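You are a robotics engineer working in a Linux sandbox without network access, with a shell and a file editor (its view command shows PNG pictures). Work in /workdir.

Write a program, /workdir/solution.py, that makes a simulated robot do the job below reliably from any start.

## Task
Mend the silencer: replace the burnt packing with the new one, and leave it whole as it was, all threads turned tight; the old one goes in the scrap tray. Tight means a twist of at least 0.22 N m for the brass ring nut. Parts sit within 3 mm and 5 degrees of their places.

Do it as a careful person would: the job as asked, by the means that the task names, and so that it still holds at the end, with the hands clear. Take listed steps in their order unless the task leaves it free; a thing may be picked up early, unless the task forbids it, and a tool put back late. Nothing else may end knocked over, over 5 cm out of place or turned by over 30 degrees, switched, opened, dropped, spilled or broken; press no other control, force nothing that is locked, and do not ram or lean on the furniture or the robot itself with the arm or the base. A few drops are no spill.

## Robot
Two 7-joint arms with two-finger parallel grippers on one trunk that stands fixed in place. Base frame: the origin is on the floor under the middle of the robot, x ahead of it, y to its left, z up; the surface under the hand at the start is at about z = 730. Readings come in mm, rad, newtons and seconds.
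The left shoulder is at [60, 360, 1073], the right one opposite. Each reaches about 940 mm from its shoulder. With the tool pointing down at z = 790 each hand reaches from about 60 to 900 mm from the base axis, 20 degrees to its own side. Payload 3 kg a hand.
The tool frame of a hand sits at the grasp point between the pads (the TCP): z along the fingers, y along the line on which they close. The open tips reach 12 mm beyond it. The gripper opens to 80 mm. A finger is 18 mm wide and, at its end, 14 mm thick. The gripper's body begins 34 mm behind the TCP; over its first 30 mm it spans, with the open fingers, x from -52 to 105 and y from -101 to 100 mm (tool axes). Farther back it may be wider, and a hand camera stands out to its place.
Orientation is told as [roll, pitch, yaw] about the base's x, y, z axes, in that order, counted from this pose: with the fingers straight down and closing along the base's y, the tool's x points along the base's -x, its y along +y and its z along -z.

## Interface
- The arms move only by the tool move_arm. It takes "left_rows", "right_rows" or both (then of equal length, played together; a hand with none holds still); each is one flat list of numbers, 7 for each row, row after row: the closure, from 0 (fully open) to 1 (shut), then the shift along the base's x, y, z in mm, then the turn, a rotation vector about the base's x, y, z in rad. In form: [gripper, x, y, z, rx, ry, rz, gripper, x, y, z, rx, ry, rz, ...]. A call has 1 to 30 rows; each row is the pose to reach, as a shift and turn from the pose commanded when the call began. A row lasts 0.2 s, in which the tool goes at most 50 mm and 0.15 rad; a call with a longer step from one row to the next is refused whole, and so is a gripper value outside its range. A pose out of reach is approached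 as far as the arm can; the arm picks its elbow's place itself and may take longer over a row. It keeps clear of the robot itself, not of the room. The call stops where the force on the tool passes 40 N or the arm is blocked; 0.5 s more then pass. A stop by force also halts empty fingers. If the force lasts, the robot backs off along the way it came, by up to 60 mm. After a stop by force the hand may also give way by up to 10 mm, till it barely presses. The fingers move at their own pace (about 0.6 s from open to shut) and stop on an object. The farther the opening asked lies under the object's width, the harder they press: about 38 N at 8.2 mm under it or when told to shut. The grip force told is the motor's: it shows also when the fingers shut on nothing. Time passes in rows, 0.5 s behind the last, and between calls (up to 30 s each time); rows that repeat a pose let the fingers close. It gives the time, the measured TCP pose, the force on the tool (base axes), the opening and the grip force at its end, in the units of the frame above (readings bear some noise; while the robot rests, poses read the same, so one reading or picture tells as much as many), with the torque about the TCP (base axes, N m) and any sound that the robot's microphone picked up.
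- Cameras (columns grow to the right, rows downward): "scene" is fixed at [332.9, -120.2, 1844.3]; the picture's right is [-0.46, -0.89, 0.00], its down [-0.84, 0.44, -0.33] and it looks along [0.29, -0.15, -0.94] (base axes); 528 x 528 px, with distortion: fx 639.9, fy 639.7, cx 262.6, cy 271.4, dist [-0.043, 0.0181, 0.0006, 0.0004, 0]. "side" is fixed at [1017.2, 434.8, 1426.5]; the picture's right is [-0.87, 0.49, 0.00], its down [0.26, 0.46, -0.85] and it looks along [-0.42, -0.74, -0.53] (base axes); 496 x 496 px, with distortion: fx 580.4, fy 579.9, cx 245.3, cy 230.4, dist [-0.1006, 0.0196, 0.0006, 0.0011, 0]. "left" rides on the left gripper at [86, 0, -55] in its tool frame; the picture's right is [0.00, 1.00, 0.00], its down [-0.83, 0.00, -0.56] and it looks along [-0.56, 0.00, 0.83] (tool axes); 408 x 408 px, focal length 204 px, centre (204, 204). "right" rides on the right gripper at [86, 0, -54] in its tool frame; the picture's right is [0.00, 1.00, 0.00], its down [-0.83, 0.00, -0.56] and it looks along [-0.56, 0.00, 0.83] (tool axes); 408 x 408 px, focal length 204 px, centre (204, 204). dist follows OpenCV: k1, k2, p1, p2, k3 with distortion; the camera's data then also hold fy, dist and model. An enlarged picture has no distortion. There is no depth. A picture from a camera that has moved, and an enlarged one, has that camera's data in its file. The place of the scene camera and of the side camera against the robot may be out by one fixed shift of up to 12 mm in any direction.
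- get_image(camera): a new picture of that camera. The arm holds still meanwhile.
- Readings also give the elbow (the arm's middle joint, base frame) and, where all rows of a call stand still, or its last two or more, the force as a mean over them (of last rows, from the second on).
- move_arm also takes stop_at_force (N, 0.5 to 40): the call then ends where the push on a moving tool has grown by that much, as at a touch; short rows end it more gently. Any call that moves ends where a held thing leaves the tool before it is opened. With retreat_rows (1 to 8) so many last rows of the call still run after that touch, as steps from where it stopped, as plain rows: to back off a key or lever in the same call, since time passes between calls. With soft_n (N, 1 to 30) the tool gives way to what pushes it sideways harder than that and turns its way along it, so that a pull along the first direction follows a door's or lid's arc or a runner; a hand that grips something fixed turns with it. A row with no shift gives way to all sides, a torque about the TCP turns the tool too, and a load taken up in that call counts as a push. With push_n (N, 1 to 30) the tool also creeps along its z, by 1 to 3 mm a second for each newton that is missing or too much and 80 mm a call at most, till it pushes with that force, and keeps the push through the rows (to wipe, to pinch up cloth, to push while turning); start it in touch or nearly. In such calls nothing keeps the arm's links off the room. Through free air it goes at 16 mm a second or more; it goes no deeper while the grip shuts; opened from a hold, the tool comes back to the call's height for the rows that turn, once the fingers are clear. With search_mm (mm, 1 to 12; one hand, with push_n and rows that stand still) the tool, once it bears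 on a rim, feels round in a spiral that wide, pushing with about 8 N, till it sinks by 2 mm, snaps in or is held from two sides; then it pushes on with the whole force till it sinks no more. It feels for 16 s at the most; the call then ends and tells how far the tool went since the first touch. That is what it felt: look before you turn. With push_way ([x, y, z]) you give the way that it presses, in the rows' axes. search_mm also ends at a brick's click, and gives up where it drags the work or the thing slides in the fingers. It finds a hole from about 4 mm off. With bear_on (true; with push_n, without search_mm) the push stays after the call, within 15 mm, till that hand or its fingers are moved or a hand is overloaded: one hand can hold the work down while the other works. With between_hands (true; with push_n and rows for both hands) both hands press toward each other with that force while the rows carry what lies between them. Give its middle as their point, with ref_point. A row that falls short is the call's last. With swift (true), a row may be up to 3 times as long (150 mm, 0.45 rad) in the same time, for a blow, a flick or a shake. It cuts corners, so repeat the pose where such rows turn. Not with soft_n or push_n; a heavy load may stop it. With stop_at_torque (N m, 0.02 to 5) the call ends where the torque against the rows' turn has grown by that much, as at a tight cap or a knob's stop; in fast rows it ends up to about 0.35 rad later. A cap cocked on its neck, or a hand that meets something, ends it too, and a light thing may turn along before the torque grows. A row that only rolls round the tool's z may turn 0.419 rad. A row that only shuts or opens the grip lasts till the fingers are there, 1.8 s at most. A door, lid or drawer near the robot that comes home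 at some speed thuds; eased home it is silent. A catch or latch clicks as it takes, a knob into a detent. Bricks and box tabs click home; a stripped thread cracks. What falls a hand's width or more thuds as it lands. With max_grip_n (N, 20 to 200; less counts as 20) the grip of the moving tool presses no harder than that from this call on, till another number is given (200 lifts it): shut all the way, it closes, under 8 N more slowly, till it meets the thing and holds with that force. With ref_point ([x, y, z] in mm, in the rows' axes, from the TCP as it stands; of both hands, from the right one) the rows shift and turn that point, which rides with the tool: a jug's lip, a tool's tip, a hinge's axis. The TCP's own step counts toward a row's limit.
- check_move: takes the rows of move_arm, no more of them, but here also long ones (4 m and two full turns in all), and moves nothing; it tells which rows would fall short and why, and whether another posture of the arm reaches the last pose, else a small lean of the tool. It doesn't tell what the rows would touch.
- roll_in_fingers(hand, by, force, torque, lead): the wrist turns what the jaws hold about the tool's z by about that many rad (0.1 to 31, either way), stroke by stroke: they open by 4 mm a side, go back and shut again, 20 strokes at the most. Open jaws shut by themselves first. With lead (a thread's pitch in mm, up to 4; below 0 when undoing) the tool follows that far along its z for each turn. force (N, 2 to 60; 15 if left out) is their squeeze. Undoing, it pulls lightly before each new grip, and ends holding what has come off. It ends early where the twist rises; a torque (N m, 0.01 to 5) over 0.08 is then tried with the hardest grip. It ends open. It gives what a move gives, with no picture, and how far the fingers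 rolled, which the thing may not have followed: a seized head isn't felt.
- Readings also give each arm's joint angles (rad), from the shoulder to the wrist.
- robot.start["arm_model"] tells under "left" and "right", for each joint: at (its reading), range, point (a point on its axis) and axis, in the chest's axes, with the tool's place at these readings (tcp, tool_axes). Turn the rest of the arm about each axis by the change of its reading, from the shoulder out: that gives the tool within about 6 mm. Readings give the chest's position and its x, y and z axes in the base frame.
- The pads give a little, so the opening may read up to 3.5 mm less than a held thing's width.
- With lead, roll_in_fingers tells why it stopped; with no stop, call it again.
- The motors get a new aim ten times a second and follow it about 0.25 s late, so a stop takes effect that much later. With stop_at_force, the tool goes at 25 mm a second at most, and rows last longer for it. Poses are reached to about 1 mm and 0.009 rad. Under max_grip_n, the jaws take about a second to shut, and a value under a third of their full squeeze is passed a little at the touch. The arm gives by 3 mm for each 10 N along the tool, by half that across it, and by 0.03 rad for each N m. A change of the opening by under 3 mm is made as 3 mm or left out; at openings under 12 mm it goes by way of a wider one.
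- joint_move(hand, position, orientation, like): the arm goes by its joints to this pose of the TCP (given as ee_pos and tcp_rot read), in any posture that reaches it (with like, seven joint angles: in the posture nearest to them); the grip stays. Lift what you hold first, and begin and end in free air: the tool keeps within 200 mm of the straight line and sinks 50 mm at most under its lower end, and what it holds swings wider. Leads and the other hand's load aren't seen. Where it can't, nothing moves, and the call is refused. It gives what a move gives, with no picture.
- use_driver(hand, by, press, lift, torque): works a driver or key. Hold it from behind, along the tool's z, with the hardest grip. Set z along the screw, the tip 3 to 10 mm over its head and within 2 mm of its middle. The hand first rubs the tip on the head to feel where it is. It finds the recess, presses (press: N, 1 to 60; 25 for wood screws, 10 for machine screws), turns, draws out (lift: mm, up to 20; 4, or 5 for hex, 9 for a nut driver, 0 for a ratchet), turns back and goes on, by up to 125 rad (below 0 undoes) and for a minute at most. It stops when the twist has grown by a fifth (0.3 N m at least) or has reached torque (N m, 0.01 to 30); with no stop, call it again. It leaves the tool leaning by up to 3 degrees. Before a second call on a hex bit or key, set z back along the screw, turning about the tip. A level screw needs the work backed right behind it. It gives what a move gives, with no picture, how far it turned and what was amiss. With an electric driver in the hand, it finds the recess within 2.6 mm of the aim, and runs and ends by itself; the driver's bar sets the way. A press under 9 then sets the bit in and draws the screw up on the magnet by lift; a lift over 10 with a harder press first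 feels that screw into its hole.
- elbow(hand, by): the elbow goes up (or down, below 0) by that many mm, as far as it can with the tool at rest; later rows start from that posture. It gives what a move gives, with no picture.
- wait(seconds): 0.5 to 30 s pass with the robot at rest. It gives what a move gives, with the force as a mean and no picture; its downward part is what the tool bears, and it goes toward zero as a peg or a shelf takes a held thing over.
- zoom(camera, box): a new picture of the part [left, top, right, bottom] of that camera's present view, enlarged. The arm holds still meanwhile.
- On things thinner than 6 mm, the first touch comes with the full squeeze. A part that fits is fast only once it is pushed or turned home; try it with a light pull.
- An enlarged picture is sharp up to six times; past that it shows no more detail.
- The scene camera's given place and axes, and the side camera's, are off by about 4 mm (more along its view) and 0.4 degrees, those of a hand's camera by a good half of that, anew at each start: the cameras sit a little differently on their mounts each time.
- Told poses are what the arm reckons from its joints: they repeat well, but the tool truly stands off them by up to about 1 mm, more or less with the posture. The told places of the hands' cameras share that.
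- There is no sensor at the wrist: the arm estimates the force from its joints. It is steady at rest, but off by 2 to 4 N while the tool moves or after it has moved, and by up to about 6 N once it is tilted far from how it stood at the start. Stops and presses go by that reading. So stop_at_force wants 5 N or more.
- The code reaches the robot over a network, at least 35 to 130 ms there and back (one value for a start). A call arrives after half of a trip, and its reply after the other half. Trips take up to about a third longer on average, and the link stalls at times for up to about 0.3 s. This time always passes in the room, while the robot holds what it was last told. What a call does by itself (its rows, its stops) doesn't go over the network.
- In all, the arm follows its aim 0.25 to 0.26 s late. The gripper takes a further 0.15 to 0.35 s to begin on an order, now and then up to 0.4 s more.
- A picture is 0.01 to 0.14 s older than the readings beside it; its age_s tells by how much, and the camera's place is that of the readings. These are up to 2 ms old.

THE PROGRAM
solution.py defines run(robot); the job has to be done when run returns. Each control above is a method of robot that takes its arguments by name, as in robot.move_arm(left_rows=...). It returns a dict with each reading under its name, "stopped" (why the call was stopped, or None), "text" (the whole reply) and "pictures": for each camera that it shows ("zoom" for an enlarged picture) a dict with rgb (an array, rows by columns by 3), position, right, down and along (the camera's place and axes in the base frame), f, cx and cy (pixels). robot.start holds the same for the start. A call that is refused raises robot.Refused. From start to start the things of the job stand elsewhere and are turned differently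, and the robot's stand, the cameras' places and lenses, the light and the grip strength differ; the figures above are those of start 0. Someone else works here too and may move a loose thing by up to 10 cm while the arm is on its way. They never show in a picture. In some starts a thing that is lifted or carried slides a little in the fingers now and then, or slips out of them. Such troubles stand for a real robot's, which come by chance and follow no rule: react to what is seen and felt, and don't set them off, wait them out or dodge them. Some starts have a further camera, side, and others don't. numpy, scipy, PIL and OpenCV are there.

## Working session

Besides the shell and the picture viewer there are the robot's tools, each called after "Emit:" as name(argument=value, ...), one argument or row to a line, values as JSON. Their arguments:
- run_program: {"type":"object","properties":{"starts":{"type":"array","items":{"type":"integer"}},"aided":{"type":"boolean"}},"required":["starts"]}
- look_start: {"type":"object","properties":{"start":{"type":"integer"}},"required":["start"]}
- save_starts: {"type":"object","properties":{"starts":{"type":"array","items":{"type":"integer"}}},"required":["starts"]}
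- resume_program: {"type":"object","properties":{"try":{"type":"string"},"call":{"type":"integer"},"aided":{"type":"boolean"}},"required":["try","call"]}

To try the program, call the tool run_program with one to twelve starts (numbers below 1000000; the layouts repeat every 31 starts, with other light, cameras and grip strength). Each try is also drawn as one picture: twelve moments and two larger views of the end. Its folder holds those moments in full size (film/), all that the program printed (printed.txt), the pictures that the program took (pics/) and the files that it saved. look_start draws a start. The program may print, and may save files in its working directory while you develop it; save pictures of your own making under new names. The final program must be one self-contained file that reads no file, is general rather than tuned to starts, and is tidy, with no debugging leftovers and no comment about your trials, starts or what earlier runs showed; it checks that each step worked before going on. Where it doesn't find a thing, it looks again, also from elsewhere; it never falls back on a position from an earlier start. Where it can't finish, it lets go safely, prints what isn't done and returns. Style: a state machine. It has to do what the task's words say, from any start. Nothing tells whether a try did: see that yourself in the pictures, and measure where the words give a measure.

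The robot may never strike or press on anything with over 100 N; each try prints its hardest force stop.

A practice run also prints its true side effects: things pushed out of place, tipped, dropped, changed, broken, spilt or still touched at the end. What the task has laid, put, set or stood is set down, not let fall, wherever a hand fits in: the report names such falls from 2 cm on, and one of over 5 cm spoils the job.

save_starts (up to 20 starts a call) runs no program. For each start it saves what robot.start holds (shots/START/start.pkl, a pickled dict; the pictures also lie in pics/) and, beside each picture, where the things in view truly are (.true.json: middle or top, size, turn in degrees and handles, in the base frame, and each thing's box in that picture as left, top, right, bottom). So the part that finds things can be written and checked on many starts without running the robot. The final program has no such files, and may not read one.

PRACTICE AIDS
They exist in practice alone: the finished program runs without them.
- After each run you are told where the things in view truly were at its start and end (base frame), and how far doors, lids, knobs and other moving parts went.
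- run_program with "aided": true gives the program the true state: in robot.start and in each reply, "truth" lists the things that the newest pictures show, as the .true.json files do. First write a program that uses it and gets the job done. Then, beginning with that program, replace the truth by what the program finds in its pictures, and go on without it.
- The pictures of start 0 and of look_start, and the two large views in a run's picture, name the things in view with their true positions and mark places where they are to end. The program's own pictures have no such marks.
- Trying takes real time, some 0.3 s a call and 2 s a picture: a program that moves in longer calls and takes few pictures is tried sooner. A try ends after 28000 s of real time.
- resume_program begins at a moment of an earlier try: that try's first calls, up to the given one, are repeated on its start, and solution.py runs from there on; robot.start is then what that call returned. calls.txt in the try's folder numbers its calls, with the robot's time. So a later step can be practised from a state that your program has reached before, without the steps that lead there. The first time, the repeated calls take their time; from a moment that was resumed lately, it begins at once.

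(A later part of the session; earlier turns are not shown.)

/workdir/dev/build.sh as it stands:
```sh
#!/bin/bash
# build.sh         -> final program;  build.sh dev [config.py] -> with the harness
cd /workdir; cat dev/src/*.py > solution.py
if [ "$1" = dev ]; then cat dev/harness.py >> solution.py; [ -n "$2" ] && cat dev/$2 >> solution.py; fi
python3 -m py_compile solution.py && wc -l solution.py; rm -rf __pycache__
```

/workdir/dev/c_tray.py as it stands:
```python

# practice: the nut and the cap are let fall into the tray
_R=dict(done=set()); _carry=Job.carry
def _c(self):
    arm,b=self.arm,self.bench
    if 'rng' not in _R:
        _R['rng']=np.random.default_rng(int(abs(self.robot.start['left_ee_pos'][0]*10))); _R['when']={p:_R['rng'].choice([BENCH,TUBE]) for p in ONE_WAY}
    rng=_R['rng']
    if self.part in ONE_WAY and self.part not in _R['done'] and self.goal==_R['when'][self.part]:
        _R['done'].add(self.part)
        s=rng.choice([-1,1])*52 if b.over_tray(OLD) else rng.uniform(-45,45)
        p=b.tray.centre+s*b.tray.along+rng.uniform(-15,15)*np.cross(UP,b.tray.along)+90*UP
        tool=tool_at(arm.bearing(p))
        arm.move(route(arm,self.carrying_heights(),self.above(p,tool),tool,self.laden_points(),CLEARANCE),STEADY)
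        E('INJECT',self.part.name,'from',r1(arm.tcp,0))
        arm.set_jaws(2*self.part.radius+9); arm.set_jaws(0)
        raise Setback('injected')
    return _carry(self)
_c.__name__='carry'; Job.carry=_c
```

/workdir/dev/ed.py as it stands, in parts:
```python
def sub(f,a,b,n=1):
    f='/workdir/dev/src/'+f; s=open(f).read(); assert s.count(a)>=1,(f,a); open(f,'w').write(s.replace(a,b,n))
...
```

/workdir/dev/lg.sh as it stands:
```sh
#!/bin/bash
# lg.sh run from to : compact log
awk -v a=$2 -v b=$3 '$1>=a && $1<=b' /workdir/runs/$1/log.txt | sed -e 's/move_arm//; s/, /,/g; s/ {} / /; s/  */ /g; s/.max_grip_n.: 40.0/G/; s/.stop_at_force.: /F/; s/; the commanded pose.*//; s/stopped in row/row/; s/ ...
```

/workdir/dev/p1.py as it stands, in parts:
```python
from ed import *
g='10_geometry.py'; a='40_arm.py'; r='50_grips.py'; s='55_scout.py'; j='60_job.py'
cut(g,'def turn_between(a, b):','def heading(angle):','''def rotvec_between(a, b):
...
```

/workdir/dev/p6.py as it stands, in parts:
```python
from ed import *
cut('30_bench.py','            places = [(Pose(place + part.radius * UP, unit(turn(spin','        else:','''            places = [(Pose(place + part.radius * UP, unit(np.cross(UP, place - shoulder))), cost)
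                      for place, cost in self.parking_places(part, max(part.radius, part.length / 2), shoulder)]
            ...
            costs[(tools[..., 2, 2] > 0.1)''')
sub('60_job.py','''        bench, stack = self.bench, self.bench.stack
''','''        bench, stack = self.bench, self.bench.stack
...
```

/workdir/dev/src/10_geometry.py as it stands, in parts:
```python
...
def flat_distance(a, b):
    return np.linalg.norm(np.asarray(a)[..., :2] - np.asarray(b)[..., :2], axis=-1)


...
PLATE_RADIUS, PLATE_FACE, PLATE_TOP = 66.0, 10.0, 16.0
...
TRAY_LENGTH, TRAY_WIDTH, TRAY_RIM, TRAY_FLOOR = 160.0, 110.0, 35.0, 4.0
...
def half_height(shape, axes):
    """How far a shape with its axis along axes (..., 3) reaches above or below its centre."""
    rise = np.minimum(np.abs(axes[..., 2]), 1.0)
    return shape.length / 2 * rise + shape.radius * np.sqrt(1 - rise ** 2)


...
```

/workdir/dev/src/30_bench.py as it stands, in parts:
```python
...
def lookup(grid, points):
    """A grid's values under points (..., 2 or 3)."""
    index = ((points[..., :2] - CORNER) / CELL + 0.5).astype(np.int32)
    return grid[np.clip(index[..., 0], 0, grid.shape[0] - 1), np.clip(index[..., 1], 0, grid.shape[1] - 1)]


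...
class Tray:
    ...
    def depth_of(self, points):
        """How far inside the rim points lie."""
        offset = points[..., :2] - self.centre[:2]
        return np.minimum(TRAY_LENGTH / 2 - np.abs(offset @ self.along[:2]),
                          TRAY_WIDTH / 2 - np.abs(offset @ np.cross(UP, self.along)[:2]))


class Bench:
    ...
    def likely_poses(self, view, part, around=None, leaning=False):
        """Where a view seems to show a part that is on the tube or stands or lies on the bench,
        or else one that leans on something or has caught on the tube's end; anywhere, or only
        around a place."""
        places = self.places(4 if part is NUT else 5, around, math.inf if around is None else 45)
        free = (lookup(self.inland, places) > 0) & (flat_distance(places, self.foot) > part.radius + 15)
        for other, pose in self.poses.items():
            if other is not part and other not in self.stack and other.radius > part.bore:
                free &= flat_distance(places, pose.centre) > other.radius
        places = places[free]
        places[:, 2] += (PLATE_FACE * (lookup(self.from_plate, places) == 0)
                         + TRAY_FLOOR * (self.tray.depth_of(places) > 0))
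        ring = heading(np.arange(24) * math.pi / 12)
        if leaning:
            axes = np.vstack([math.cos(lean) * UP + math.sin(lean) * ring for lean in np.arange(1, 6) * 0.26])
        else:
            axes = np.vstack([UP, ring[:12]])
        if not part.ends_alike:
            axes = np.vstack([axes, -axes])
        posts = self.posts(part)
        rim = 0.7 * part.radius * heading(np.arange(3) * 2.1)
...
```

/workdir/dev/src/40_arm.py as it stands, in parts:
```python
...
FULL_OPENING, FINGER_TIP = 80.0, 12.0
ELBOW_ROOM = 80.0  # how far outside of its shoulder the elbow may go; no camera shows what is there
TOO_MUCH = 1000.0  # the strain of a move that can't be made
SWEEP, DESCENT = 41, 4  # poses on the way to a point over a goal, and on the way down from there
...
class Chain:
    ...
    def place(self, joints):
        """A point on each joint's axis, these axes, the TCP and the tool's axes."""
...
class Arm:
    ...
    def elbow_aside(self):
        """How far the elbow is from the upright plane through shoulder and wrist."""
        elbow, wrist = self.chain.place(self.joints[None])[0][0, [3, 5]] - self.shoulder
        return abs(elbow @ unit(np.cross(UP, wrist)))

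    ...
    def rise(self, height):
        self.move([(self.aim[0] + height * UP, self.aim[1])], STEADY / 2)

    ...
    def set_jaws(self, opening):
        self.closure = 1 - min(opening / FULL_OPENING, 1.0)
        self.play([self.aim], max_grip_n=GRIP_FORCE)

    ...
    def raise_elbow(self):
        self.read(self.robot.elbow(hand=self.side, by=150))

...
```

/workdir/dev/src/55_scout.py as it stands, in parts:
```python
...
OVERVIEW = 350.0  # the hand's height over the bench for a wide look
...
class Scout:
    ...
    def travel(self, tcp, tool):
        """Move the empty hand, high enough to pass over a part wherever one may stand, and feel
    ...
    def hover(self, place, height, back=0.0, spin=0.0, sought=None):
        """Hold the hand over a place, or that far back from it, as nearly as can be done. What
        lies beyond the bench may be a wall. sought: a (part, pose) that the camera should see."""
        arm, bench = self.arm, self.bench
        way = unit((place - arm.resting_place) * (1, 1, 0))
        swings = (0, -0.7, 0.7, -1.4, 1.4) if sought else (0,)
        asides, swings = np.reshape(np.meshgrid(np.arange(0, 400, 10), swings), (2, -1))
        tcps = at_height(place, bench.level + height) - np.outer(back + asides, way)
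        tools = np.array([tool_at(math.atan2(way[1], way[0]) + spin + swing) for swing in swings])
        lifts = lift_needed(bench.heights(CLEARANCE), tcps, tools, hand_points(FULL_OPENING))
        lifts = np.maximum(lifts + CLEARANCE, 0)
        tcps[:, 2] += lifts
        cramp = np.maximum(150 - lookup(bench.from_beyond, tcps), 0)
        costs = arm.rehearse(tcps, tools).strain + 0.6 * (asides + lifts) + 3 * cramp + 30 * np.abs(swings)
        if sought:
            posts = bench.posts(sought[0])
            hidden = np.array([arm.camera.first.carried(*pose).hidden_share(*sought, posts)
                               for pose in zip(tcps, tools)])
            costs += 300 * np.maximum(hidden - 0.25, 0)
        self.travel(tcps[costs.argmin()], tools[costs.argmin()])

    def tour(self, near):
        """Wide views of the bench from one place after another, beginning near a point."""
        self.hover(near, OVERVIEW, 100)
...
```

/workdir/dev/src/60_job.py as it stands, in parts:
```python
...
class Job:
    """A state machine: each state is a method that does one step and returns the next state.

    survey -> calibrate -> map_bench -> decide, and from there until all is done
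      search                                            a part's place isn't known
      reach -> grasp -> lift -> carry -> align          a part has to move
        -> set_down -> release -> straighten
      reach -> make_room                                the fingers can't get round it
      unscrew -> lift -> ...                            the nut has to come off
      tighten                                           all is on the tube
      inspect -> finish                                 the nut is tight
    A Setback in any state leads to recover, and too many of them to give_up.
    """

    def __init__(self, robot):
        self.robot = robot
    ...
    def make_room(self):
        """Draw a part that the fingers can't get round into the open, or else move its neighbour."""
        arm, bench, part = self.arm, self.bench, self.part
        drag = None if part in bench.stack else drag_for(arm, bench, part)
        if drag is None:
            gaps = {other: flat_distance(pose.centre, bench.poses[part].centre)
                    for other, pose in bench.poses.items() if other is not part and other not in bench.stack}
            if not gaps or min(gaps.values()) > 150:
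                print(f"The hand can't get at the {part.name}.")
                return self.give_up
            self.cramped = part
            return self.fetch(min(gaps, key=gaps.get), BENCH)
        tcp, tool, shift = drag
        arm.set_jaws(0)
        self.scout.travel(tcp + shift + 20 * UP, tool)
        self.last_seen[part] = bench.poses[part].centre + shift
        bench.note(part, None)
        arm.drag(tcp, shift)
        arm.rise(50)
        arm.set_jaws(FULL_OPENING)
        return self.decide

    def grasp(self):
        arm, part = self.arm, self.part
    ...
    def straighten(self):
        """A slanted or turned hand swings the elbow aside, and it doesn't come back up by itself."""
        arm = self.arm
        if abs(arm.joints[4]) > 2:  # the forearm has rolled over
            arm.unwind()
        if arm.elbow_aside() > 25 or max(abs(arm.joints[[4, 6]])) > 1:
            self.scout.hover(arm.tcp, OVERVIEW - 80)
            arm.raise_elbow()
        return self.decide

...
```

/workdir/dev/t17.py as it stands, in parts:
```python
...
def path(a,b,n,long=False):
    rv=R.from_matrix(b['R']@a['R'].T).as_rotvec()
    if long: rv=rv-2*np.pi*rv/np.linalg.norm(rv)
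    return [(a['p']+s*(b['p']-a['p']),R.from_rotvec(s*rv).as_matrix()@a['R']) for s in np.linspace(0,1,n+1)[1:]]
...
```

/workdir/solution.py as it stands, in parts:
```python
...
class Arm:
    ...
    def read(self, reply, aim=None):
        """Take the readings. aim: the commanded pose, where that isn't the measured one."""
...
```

```bash
cd /workdir; dev/lg.sh 037_start76 279 460 150 | grep -v " fit \|== decide\|{G}" | cut -c1-135 | head -100; echo ...; dev/lg.sh 037_start76 660 700 170 | grep -v " fit "
```

```text
279 685s !! lift ['heard: thud']
279 685s !! SLID brass ring nut [-2.0,0.0,7.0] [4.0,-1.0,139.0] at [ 584. -213. 741.] tilt 0 lift
280 687s == recover ring nut tube
281 689s wait 0 {'seconds': 1.5} [586.3,-211.6,879.9] [0.002,-0.007,0.274] F [0.3,-1.1,-1.6] w 0.0 q7 0.014 el [224.0,-318.0,1353.0] 
282 691s 8 [585.9,-211.7,929.9] [0.002,-0.007,0.274] F [-0.1,0.9,-1.9] w 0.0 q7 0.009 el [196.0,-325.0,1368.0] 
283 692s == straighten ring nut tube
283 692s == search ring nut tube
284 695s 8 [486.5,-206.8,1080.1] [0.002,-0.003,-0.037] F [-0.8,0.1,-1.7] w 80.1 q7 0.361 el [46.0,-357.0,1399.0] 
286 701s 11 [675.5,-238.4,892.5] [-0.002,-0.002,-0.11] F [-1.4,0.6,-2.2] w 80.1 q7 0.314 el [270.0,-321.0,1320.0] 
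287 702s 5 {F7.0} [675.6,-238.4,878.2] [-0.002,-0.002,-0.11] F [-0.7,0.0,-0.6] w 80.1 q7 0.316 el [276.0,-320.0,1314.0] 
295 707s 5 [573.5,-244.6,892.3] [-0.004,-0.002,-0.182] F [0.8,0.2,-0.5] w 80.1 q7 0.412 el [205.0,-328.0,1364.0] 
296 710s 13 {F7.0} [573.9,-244.6,840.2] [-0.004,-0.002,-0.18] F [1.4,0.6,-0.2] w 80.1 q7 0.415 el [238.0,-322.0,1344.0] 
304 716s 9 [583.8,-211.4,892.3] [-0.003,-0.005,0.454] F [0.8,-0.5,-2.1] w 80.1 q7 -0.14 el [216.0,-325.0,1358.0] 
305 719s 13 {F7.0} [584.0,-212.3,840.4] [-0.004,-0.005,0.452] F [0.6,0.1,-0.9] w 80.1 q7 -0.122 el [247.0,-320.0,1337.0] 
307 723s 17 [584.1,-212.0,892.8] [-0.002,-0.005,-1.242] F [-0.5,0.9,0.0] w 80.1 q7 1.492 el [212.0,-308.0,1357.0] 
308 725s 5 {F7.0} [583.8,-211.8,878.0] [-0.002,-0.005,-1.242] F [0.1,-1.2,-0.8] w 80.1 q7 1.489 el [220.0,-305.0,1352.0] 
310 725s == reach ring nut bench
310 725s !! make_room ring nut
310 725s == make_room ring nut bench
313 737s 30 [587.0,-211.3,898.0] [-0.108,0.717,2.45] F [-0.4,1.6,-1.5] w 0.0 q7 -0.836 el [200.0,-308.0,1364.0] 
314 738s 3 [587.3,-211.1,896.4] [-0.002,0.743,2.618] F [-1.3,1.5,-1.2] w 0.0 q7 -0.923 el [201.0,-307.0,1363.0] 
315 744s 25 {F7.0} [587.7,-211.3,784.0] [-0.003,0.743,2.618] F [-0.3,0.8,-1.0] w 0.0 q7 -0.574 el [269.0,-269.0,1306.0] 
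316 745s 5 {F8.0} [582.7,-211.0,783.9] [-0.003,0.743,2.618] F [-0.4,0.9,-1.1] w 0.0 q7 -0.564 el [267.0,-269.0,1308.0] 
317 750s 25 {F6.0} [583.1,-211.3,764.1] [-0.002,0.743,2.618] F [2.0,2.2,-1.0] w 0.0 q7 -0.513 el [279.0,-263.0,1296.0] row 19: TOUCH
318 751s 5 {F18.0} [587.6,-211.2,762.8] [-0.002,0.743,2.618] F [-0.2,2.4,0.6] w 0.0 q7 -0.52 el [281.0,-263.0,1293.0] 
319 753s 8 [587.2,-211.3,811.6] [-0.003,0.743,2.618] F [1.2,1.4,-2.5] w 0.0 q7 -0.651 el [253.0,-277.0,1323.0] 
320 755s == search ring nut bench
321 761s 27 [489.0,-207.2,1080.5] [-0.003,-0.005,-0.043] F [0.2,0.0,-1.3] w 79.7 q7 0.394 el [52.0,-364.0,1399.0] 
323 767s 10 [631.1,-150.2,892.0] [-0.002,-0.002,0.164] F [-0.4,1.5,-1.1] w 79.7 q7 0.18 el [249.0,-288.0,1330.0] 
324 769s 5 {F7.0} [631.2,-150.2,878.0] [-0.002,-0.002,0.164] F [-0.5,0.7,0.3] w 79.7 q7 0.18 el [255.0,-286.0,1324.0] 
332 774s 5 [647.5,-250.3,892.6] [0.0,-0.005,-0.152] F [-0.5,0.4,-1.3] w 79.7 q7 0.297 el [249.0,-313.0,1335.0] 
333 776s 5 {F7.0} [647.6,-250.2,878.1] [0.0,-0.005,-0.15] F [-0.4,0.5,-1.3] w 79.7 q7 0.293 el [256.0,-311.0,1329.0] 
341 781s 4 [670.9,-238.1,891.7] [0.0,-0.005,-0.11] F [-0.3,0.8,-2.5] w 79.7 q7 0.269 el [265.0,-308.0,1322.0] 
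342 782s 5 {F7.0} [671.1,-238.4,878.2] [0.0,-0.005,-0.11] F [-0.4,1.3,-0.6] w 79.7 q7 0.267 el [271.0,-306.0,1317.0] 
350 789s 5 [655.0,-150.6,892.0] [-0.004,-0.004,0.152] F [-0.5,0.7,-1.9] w 79.7 q7 0.185 el [263.0,-286.0,1318.0] 
351 790s 5 {F7.0} [655.3,-150.2,878.4] [-0.002,-0.005,0.15] F [-0.8,-0.1,-1.0] w 79.7 q7 0.185 el [269.0,-284.0,1312.0] 
359 798s 16 [329.0,-200.1,1180.1] [-0.003,-0.002,0.001] F [0.7,1.0,-1.9] w 79.7 q7 0.496 el [-91.0,-431.0,1354.0] 
361 804s 14 [587.3,-214.4,892.3] [0.0,0.0,-0.049] F [0.0,0.1,-1.1] w 79.7 q7 0.302 el [215.0,-313.0,1356.0] 
362 807s 15 {F7.0} [587.5,-214.1,832.2] [0.0,0.0,-0.049] F [-0.3,1.5,-1.2] w 79.7 q7 0.295 el [250.0,-302.0,1332.0] 
370 814s 8 [586.3,-212.3,892.5] [0.0,-0.007,0.454] F [0.3,1.2,-1.6] w 79.7 q7 -0.175 el [216.0,-318.0,1357.0] 
371 818s 15 {F7.0} [585.7,-212.1,832.6] [0.0,-0.007,0.454] F [0.9,-0.1,-0.6] w 79.7 q7 -0.169 el [250.0,-309.0,1334.0] 
373 822s 17 [586.0,-212.3,892.7] [0.0,-0.002,-1.244] F [-1.0,0.3,-0.7] w 79.7 q7 1.464 el [211.0,-301.0,1357.0] 
374 824s 5 {F7.0} [585.4,-212.2,878.3] [0.0,-0.002,-1.244] F [-0.7,0.4,-0.2] w 79.7 q7 1.44 el [218.0,-294.0,1351.0] 
376 824s == reach ring nut bench
376 824s !! make_room ring nut
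376 824s == make_room ring nut bench
379 833s 12 [589.9,-213.8,895.6] [0.0,0.747,-2.094] F [1.4,-0.3,-0.9] w 0.0 q7 0.922 el [208.0,-330.0,1362.0] 
380 839s 25 {F7.0} [589.6,-213.7,783.8] [0.0,0.745,-2.094] F [2.1,1.5,-2.0] w 0.0 q7 0.583 el [285.0,-319.0,1306.0] 
381 840s 5 {F8.0} [585.3,-213.6,784.1] [0.0,0.747,-2.094] F [2.2,0.4,-2.4] w 0.0 q7 0.572 el [283.0,-319.0,1308.0] 
382 845s 25 {F6.0} [585.6,-213.1,763.2] [0.0,0.745,-2.094] F [0.7,0.2,-1.4] w 0.0 q7 0.522 el [296.0,-317.0,1295.0] row 21: TOUCH
383 846s 5 {F18.0} [589.4,-213.4,763.0] [0.0,0.747,-2.092] F [-1.8,-0.1,2.7] w 0.0 q7 0.529 el [297.0,-317.0,1293.0] 
384 848s 8 [589.8,-212.9,810.4] [0.0,0.747,-2.094] F [0.9,0.5,-2.5] w 0.0 q7 0.653 el [268.0,-321.0,1322.0] 
385 850s !! MOVED burnt packing [ 641. -202. 790.] [ 652. -203. 790.] tilt 0 make_room tcp [590.0,-213.0,810.0]
385 850s == search ring nut bench
386 855s 23 [490.3,-208.1,1080.5] [-0.002,-0.005,-0.043] F [0.7,0.1,-2.4] w 79.7 q7 0.377 el [50.0,-360.0,1399.0] 
388 862s 11 [675.3,-238.4,892.2] [0.003,-0.005,-0.107] F [-0.2,0.2,-2.1] w 79.7 q7 0.293 el [269.0,-317.0,1320.0] 
389 864s 5 {F7.0} [675.3,-238.5,877.7] [0.003,-0.005,-0.107] F [0.8,-0.1,-1.0] w 79.7 q7 0.293 el [275.0,-316.0,1315.0] 
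397 869s 3 [669.6,-252.9,892.2] [0.002,-0.004,-0.154] F [-0.2,0.6,-2.0] w 79.7 q7 0.316 el [265.0,-321.0,1324.0] 
398 870s 5 {F7.0} [669.8,-252.9,877.7] [0.002,-0.004,-0.152] F [0.1,0.9,-0.8] w 79.7 q7 0.314 el [271.0,-320.0,1319.0] 
406 876s 4 [643.6,-250.3,892.0] [0.002,-0.004,-0.152] F [0.0,0.5,-1.5] w 79.7 q7 0.328 el [249.0,-322.0,1337.0] 
407 878s 5 {F7.0} [643.4,-250.3,877.8] [0.002,-0.004,-0.152] F [-0.4,0.6,-1.6] w 79.7 q7 0.328 el [256.0,-321.0,1332.0] 
415 882s 5 [574.0,-245.0,892.5] [0.002,-0.005,-0.18] F [1.6,-0.4,-0.4] w 79.7 q7 0.396 el [204.0,-327.0,1364.0] 
416 885s 13 {F7.0} [574.4,-245.1,840.3] [0.002,-0.005,-0.18] F [0.9,-0.3,-0.9] w 79.7 q7 0.393 el [237.0,-319.0,1345.0] 
419 885s == reach ring nut bench
419 885s !! make_room ring nut
419 885s == make_room ring nut bench
419 885s == reach burnt packing bench
422 893s 7 [641.2,-200.3,892.6] [-0.001,-0.002,0.269] F [-1.8,0.0,-1.8] w 72.8 q7 0.026 el [253.0,-314.0,1333.0] 
423 894s 3 {F7.0} [641.2,-200.6,891.2] [-0.001,-0.002,0.269] F [-1.5,0.4,-1.3] w 72.8 q7 0.026 el [253.0,-314.0,1332.0] 
424 894s == reach ring nut bench
424 894s !! make_room ring nut
424 894s == make_room ring nut bench
427 905s 23 [595.1,-205.4,896.5] [0.005,0.751,2.882] F [0.6,1.8,-1.3] w 0.0 q7 -0.894 el [207.0,-311.0,1360.0] 
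428 910s 25 {F7.0} [595.2,-205.1,783.3] [0.005,0.751,2.882] F [-0.1,0.6,-0.5] w 0.0 q7 -0.489 el [276.0,-277.0,1304.0] 
429 912s 7 {F8.0} [587.6,-211.9,784.1] [0.005,0.751,2.882] F [0.6,2.1,-1.8] w 0.0 q7 -0.463 el [273.0,-280.0,1307.0] 
430 917s 25 {F6.0} [587.5,-212.1,762.8] [0.003,0.751,2.882] F [-0.6,0.6,0.5] w 0.0 q7 -0.412 el [285.0,-276.0,1295.0] row 19: TOUCH
431 918s 6 {F18.0} [594.1,-205.8,762.9] [0.002,0.754,2.878] F [-1.9,-2.0,6.1] w 0.0 q7 -0.431 el [287.0,-274.0,1291.0] 
431 918s !! MOVED brass ring nut [ 590. -213. 741.] [ 596. -207. 741.] tilt 0 make_room tcp [588.0,-212.0,763.0]
432 921s 8 [593.3,-205.4,810.2] [0.005,0.75,2.881] F [-0.6,0.8,-1.8] w 0.0 q7 -0.562 el [260.0,-284.0,1320.0] 
433 922s == search ring nut bench
434 928s 29 [496.2,-203.4,1080.4] [-0.002,-0.002,-0.017] F [-1.9,1.7,-2.3] w 79.7 q7 0.363 el [59.0,-360.0,1400.0] 
436 934s 11 [679.0,-237.9,892.7] [0.0,-0.004,-0.103] F [-0.4,0.2,-0.6] w 79.7 q7 0.264 el [270.0,-308.0,1318.0] 
437 936s 5 {F7.0} [679.0,-238.4,878.3] [0.0,-0.004,-0.103] F [-0.5,-1.0,-1.1] w 79.7 q7 0.262 el [276.0,-307.0,1312.0] 
445 941s 5 [595.0,-206.4,892.3] [0.002,-0.009,-0.021] F [-0.5,-0.2,-1.2] w 79.7 q7 0.286 el [220.0,-309.0,1353.0] 
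446 945s 15 {F7.0} [595.2,-205.8,832.6] [0.002,-0.007,-0.021] F [0.4,-1.1,-0.5] w 79.7 q7 0.279 el [253.0,-299.0,1329.0] 
449 945s == reach ring nut bench
452 952s 8 [595.4,-205.3,895.5] [-0.002,-0.501,0.016] F [1.2,0.8,-0.4] w 44.7 q7 0.84 el [202.0,-282.0,1357.0] 
453 957s 22 {F7.0} [595.5,-205.4,795.8] [-0.002,-0.501,0.016] F [1.6,0.7,-1.6] w 44.7 q7 0.887 el [259.0,-219.0,1290.0] 
454 957s == search ring nut bench
455 961s 12 [494.9,-203.8,1080.4] [0.0,-0.005,-0.023] F [0.2,0.3,-2.7] w 44.7 q7 0.398 el [61.0,-370.0,1399.0] 
457 967s 11 [683.4,-166.1,892.1] [0.0,-0.002,0.096] F [-0.5,0.0,-1.6] w 44.7 q7 0.168 el [276.0,-281.0,1305.0] 
458 968s 5 {F7.0} [683.2,-166.0,878.1] [0.0,-0.002,0.096] F [0.0,-0.5,-1.6] w 44.7 q7 0.166 el [281.0,-279.0,1299.0] 
...
665 1234s 10 [387.3,-206.8,891.9] [0.0,-0.003,-0.108] F [0.6,0.9,-1.1] w 44.7 q7 1.058 el [129.0,-470.0,1373.0] 
666 1237s 13 {F7.0} [386.6,-206.3,839.2] [0.0,-0.003,-0.11] F [-0.3,0.7,-0.3] w 44.7 q7 0.958 el [162.0,-390.0,1382.0] 
674 1242s 10 [643.7,-250.5,891.6] [0.002,-0.003,-0.859] F [0.6,-0.3,-0.7] w 44.7 q7 1.436 el [270.0,-437.0,1311.0] 
675 1244s 5 {F7.0} [642.9,-250.2,877.2] [0.002,-0.003,-0.859] F [0.9,0.2,-0.2] w 44.7 q7 1.456 el [276.0,-439.0,1305.0] 
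683 1250s 11 [639.3,-149.9,891.7] [-0.002,-0.001,0.159] F [-0.1,-0.5,-1.1] w 44.7 q7 0.681 el [305.0,-433.0,1276.0] 
684 1252s 5 {F7.0} [639.2,-150.0,877.0] [-0.002,-0.001,0.157] F [-0.1,0.2,0.0] w 44.7 q7 0.693 el [311.0,-433.0,1269.0] 
692 1258s 16 [387.2,-189.9,1017.1] [-0.002,-0.016,0.032] F [0.2,0.5,-2.0] w 44.7 q7 0.969 el [91.0,-548.0,1338.0] row 11: the arm was blocked (forearm on something outsid
692 1258s !! search row 11: the arm was blocked (forearm on something outside)
693 1260s 7 [415.3,-187.2,933.6] [0.0,0.004,0.045] F [0.0,0.8,-1.9] w 44.7 q7 0.894 el [135.0,-485.0,1365.0] 
693 1260s !! setback the arm was stopped: row 11: the arm was blocked (forearm on something outside)
693 1260s == recover ring nut bench
694 1262s wait 0 {'seconds': 1.5} [415.3,-187.2,933.6] [0.0,0.004,0.045] F [0.0,0.8,-2.1] w 44.7 q7 0.894 el [135.0,-485.0,1365.0] 
695 1264s 8 [415.2,-186.8,983.4] [0.0,0.004,0.045] F [0.6,-0.2,-2.3] w 44.7 q7 0.899 el [117.0,-515.0,1355.0] 
696 1266s 1 {G} [415.2,-186.8,983.4] [0.0,0.004,0.045] F [0.7,-0.2,-2.3] w 79.7 q7 0.899 el [117.0,-515.0,1355.0] 
696 1266s == straighten ring nut bench
697 1267s 3 [414.9,-187.2,1000.2] [0.0,0.002,0.155] F [0.3,-0.3,-2.6] w 79.7 q7 0.808 el [116.0,-530.0,1346.0] 
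698 1268s elbow 0 {'hand': 'right','by': 150} [414.9,-186.8,1000.2] [0.0,0.004,0.155] F [0.8,-0.4,-2.5] w 79.7 q7 0.487 el [56.0,-431.0,1392.0] ['right hand out of reach,
698 1268s == decide ring nut bench
698 1268s == search ring nut bench
699 1270s 6 [496.3,-204.5,1080.8] [0.005,-0.002,-0.02] F [0.7,0.8,-3.8] w 79.7 q7 0.492 el [76.0,-406.0,1396.0] 
```

```bash
cd /workdir; python3 - <<'E'
import sys; sys.path.insert(0,'dev')
from ed import *
sub('55_scout.py','''        self.travel(tcps[costs.argmin()], tools[costs.argmin()])
''','''        self.travel(tcps[costs.argmin()], tools[costs.argmin()])
        if arm.elbow_aside() > ELBOW_PLAY:
            arm.raise_elbow()
''')
sub('40_arm.py','''TOO_MUCH = 1000.0''','''ELBOW_PLAY = 25.0  # how far it may swing aside before it is raised again
TOO_MUCH = 1000.0''')
sub('60_job.py','''        if arm.elbow_aside() > 25 or max(abs(arm.joints[[4, 6]])) > 1:
            self.scout.hover(arm.tcp, OVERVIEW - 80)
            arm.raise_elbow()
''','''        if arm.elbow_aside() > ELBOW_PLAY or max(abs(arm.joints[[4, 6]])) > 1:
            self.scout.hover(arm.tcp, OVERVIEW - 80)
''')
sub('60_job.py','''        arm.rise(50)
        arm.set_jaws(FULL_OPENING)
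        return self.decide

    def grasp''','''        arm.rise(50)
        arm.set_jaws(FULL_OPENING)
        return self.straighten

    def grasp''')
sub('60_job.py','''      reach -> make_room                                the''','''      reach -> make_room -> straighten                  the''')
sub('30_bench.py','''        free = (lookup(self.inland, places) > 0) & (flat_distance(places, self.foot) > part.radius + 15)
        for other, pose in self.poses.items():
            if other is not part and other not in self.stack and other.radius > part.bore:
                free &= flat_distance(places, pose.centre) > other.radius
        places = places[free]
        places[:, 2] += (PLATE_FACE * (lookup(self.from_plate, places) == 0)
                         + TRAY_FLOOR * (self.tray.depth_of(places) > 0))
''','''        places = places[(lookup(self.inland, places) > 0) & (flat_distance(places, self.foot) > part.radius + 15)]
        places[:, 2] += (PLATE_FACE * (lookup(self.from_plate, places) == 0)
                         + TRAY_FLOOR * (self.tray.depth_of(places) > 0))
        for other, pose in self.poses.items():
            if other is not part and other not in self.stack and other.radius > part.bore:
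                top = pose.centre[2] + half_height(other, pose.axis)
                places[flat_distance(places, pose.centre) < other.radius, 2] = top
''')
sub('30_bench.py','''        places = places[(lookup(self.inland, places) > 0) & (flat_distance(places, self.foot) > part.radius + 15)]
''','''        places = places[lookup(self.inland, places) > 0]
        places = places[flat_distance(places, self.foot) > part.radius + 15]
''')
sub('30_bench.py','''        """Where a view seems to show a part that is on the tube or stands or lies on the bench,
        or else one that leans on something or has caught on the tube's end; anywhere, or only
        around a place."""''','''        """Where a view seems to show a part that is on the tube or rests on the bench or another
        part, or else one that leans on something or has caught on the tube's end; anywhere, or
        only around a place."""''')
E
dev/build.sh dev c_tray.py
```

```text
2062 solution.py
```

Emit:
run_program(
  starts=[76,82],
  aided=true,
)

```text
start 76: the program ran to its end; ended at 1047 s after 416 calls; force stops 0; side effects: none; picture: runs/038_start76/film.png
truly, at the start (base frame, mm): new packing middle [828.0, -189.0, 786.0], turned 101.0 degrees; silencer sleeve middle [760.0, -305.0, 832.0], turned -90.0 degrees; blue end cap middle [760.0, -305.0, 900.0], turned -90.0 degrees; brass ring nut middle [760.0, -305.0, 918.0], turned -90.0 degrees; scrap tray top [641.0, -200.0, 734.0], turned -91.0 degrees; large white bulb middle [580.0, 83.0, 757.0], turned -90.0 degrees; round orange lens middle [705.0, 200.0, 754.0], turned -90.0 degrees; round orange lens middle [605.0, 200.0, 754.0], turned -90.0 degrees; small orange bulb middle [580.0, 35.0, 754.0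], turned -90.0 degrees; chrome reflector bowl middle [670.0, 115.0, 741.0], turned -90.0 degrees; wide red lens middle [695.0, -50.0, 757.0], turned -90.0 degrees; red reflector button middle [660.0, 43.0, 737.0], turned -90.0 degrees; small orange bulb middle [580.0, -13.0, 754.0], turned -90.0 degrees; bulb rack middle [580.0, 35.0, 737.0], turned -90.0 degrees; black lamp housing middle [785.0, 65.0, 744.0], turned -90.0 degrees
truly, at the end (base frame, mm): new packing middle [761.0, -305.0, 831.0], turned 78.0 degrees; silencer sleeve middle [760.0, -305.0, 832.0], turned -90.0 degrees; blue end cap middle [761.0, -305.0, 900.0], turned -149.0 degrees; brass ring nut middle [760.0, -305.0, 918.0], turned -93.0 degrees; burnt packing middle [640.0, -199.0, 790.0], turned -123.0 degrees; scrap tray top [641.0, -200.0, 734.0], turned -91.0 degrees
59 INJECT end cap from [672.0, -190.0, 883.0]
60 lift ['heard: thud']
60 SLID blue end cap [-0.0, 0.0, 10.0] [-0.0, 0.0, 138.0] at [ 672. -189.  745.] tilt 0 lift
carry: injected
108 make_room end cap
128 make_room end cap
135 MOVED blue end cap [ 672. -189.  745.] [ 666. -201.  745.] tilt 0 make_room tcp [672.0, -188.0, 768.0]
253 INJECT ring nut from [588.0, -212.0, 832.0]
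254 SLID brass ring nut [0.0, 1.0, 7.0] [1.0, -0.0, 91.0] at [ 587. -212.  741.] tilt 0 lift
carry: injected
285 make_room ring nut
303 make_room ring nut
310 MOVED brass ring nut [ 587. -211.  741.] [ 632. -200.  741.] tilt 0 make_room tcp [589.0, -210.0, 760.0]
The silencer is mended, its nut is tight, and the burnt packing is in the tray.
t 1046.8 calls 416 cpu 96 setbacks 2

start 82: the program ran to its end; ended at 492 s after 269 calls; force stops 0; side effects: sil nut on the floor; picture: runs/038_start82/film.png
truly, at the start (base frame, mm): new packing middle [809.0, -102.0, 786.0], turned 98.0 degrees; silencer sleeve middle [760.0, -305.0, 832.0], turned -90.0 degrees; blue end cap middle [760.0, -305.0, 900.0], turned -90.0 degrees; brass ring nut middle [760.0, -305.0, 918.0], turned -90.0 degrees; scrap tray top [620.0, -256.0, 734.0], turned -108.0 degrees
truly, at the end (base frame, mm): new packing middle [809.0, -102.0, 786.0], turned 98.0 degrees; silencer sleeve middle [760.0, -305.0, 832.0], turned -90.0 degrees; blue end cap middle [760.0, -305.0, 900.0], turned -90.0 degrees; scrap tray top [620.0, -256.0, 734.0], turned -108.0 degrees
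42 lift ['heard: thud, thud']
42 SLID brass ring nut [0.0, 0.0, 6.0] [-378.0, -122.0, 871.0] at [ 372. -104.   91.] tilt 50 lift
carry: the arm was stopped: stopped in row 9 (right hand): the held thing left the tool; the commanded pose is now the measured one
43 recover ['heard: thud, thud, thud, thud']
43 SLID brass ring nut [-378.0, -122.0, 871.0] [-32.0, -1086.0, 946.0] at [883. 782.  18.] tilt 92 recover
46 MOVED brass ring nut [ 822. 1507.   18.] [ 803. 1811.   18.] tilt 90 straighten tcp [725.0, -295.0, 1010.0]
The ring nut wasn't found.
Not done: the new packing isn't in the silencer.
Not done: the silencer isn't put together with the new packing.
Not done: the ring nut hasn't been turned tight.
Not done: the burnt packing hasn't been set down in the tray.
t 491.5 calls 269 cpu 112 setbacks 1
```

```bash
cd /workdir; dev/build.sh; cp solution.py dev/plain_039.py; grep -n "open(\|pickle\|truth\|INJECT\|TODO\|trial\|\bstart [0-9]\|debug" solution.py; echo "--- comments:"; grep -n "#" solution.py | grep -v "# -----" | cut -c1-150; python3 - <<'E'
import ast,re
s=open('/workdir/solution.py').read(); t=ast.parse(s)
names=[n.name for n in ast.walk(t) if isinstance(n,(ast.FunctionDef,ast.ClassDef))]
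for n in t.body:
    if isinstance(n,ast.Assign):
        names+=[x.id for tg in n.targets for x in ast.walk(tg) if isinstance(x,ast.Name)]
    if isinstance(n,(ast.Import,ast.ImportFrom)): names+=[a.asname or a.name for a in n.names]
print('unused:',[n for n in set(names) if len(re.findall(r'\b'+n+r'\b',s))<2 and not n.startswith('__')], 'longest', max(map(len,s.split('\n'))))
E
```

```text
1958 solution.py
458:    trials = random.normal(size=(1500, len(total))) * width
459:    trials[0] = 0
462:        scores = read_strips(smooth, trials @ motion.T).mean(1) - 0.001 * np.sum((trials + total) ** 2, 1)
463:        elite = trials[np.argsort(-scores)[:30]]
466:        trials = np.vstack([elite, np.tile(elite, (23, 1)) + noise])
--- comments:
60:# The things. All parts are round, so a pose is a centre and an axis.
108:ONE_WAY = (CAP, NUT)  # these fit only the right way up
110:BENCH_LEVEL = 730.0  # roughly; the silencer's measured height gives it exactly
112:# The silencer's core tube stands on a plate. Heights count from the bench.
224:# Seeing
227:# Tones are (brightness, red over green, blue over green) on a log scale. A tint is the range of
228:# tones that a thing has, counted from the tone of the bench in the same camera.
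507:# The bench: where it is bare, what stands on it, and how high the hand has to stay above it
510:# Where a part may go.
553:        self.foot = None  # where the tube's axis meets the bench
555:        self.stack = [OLD, SLEEVE, CAP, NUT]  # what is on the tube, from the bottom up
557:        self.snags = []  # the (TCP, tool axes) at which a part couldn't be taken or set down
558:        self.green = np.zeros(CELLS.shape[:2], bool)  # seen as bare bench
559:        self.known = self.green.copy()  # bare, or under the silencer, the tray or a part
560:        self.inland = np.zeros(CELLS.shape[:2])  # the distance from the bench's edge or a big thing
561:        self.from_plate = self.from_beyond = None  # the distances from these
714:        # Between the robot and the bench's front edge there is only air.
811:# The arm and its cameras
816:ELBOW_ROOM = 80.0  # how far outside of its shoulder the elbow may go; no camera shows what is there
817:ELBOW_PLAY = 25.0  # how far it may swing aside before it is raised again
818:TOO_MUCH = 1000.0  # the strain of a move that can't be made
819:SWEEP, DESCENT = 41, 4  # poses on the way to a point over a goal, and on the way down from there
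820:BRISK, STEADY, SLOW = 40.0, 20.0, 2.5  # mm a row
891:        self.bumps = 0  # how often it has met something unforeseen
937:            if start:  # the arm won't be exactly there
1127:# Choosing grips and ways
1131:# How far a part may have left to go down when it is let go: as planned, and once it is held.
1222:                short = 4.0 * (abs(slant) > 1.5)  # a level hand's body has to clear the part below too
1242:    floor: float  # the TCP's least height
1243:    rise: float  # from how far above the hand comes down
1244:    above: tuple  # (joints, TCP, tool axes) up there
1350:# Finding and measuring the parts
1354:OVERVIEW = 350.0  # the hand's height over the bench for a wide look
1355:# The share of an outline that has to lie on edges: for a part that is expected, for one that is
1356:# sought, and for one view of it to be enough.
1443:        for side in (1.2, -1.2):  # a chance likeness doesn't hold up from other sides
1472:# The job
1475:TIGHT = 0.38  # N m; 0.22 is the least that will do
1476:NUT_GRIP = 194.0  # the TCP's height at which the finger tips just clear the cap
1478:MOST_TRIES = 20  # at moving any one part
1503:        self.part = self.goal = None  # what is being moved, and to the tube, tray or bench
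1504:        self.posture = None  # in which the hand takes the part, or sets it down
1505:        self.held = None  # the part's pose in the tool frame
1506:        self.cramped = None  # a part for which room is being made
1507:        self.fallen = set()  # parts that slipped, and haven't been set down by hand since
1526:    # Getting to know the bench
1530:        for arm in sorted(self.arms, key=lambda a: a.tcp[1] / a.shoulder[1]):  # the inner hand first
1614:    # Choosing what to do
1665:            # It is turned over by way of its side; the hand has more room for that on the tube.
1679:    # Moving a part
1836:            # Upside down, the nut doesn't stop at the start of the thread.
1845:        if abs(arm.joints[4]) > 2:  # the forearm has rolled over
1851:    # The nut
1894:    # The end
unused: [] longest 112
```

```bash
cd /workdir; sed -i 's/\btrials\b/changes/g' dev/src/20_view.py; dev/build.sh; cp solution.py dev/plain_039.py; sed -n 455,468p solution.py
```

```text
1958 solution.py
def search_strips(strength, motion, total, width, random):
    """The change, in units of the doubt, that puts most of the outline on edges."""
    strength = strength - ndimage.gaussian_filter1d(strength, 8, axis=1)
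    changes = random.normal(size=(1500, len(total))) * width
    changes[0] = 0
    for blur in (3.0, 2.2, 1.5, 1.0, 0.7, 0.5):
        smooth = ndimage.gaussian_filter1d(strength, blur, axis=1)
        scores = read_strips(smooth, changes @ motion.T).mean(1) - 0.001 * np.sum((changes + total) ** 2, 1)
        elite = changes[np.argsort(-scores)[:30]]
        stiffness = motion.T @ motion / len(motion) / blur ** 2 + np.eye(len(total)) / (0.4 * width) ** 2
        noise = random.normal(size=(690, len(total))) @ np.linalg.cholesky(np.linalg.inv(stiffness)).T
        changes = np.vstack([elite, np.tile(elite, (23, 1)) + noise])
    return elite[0]
```

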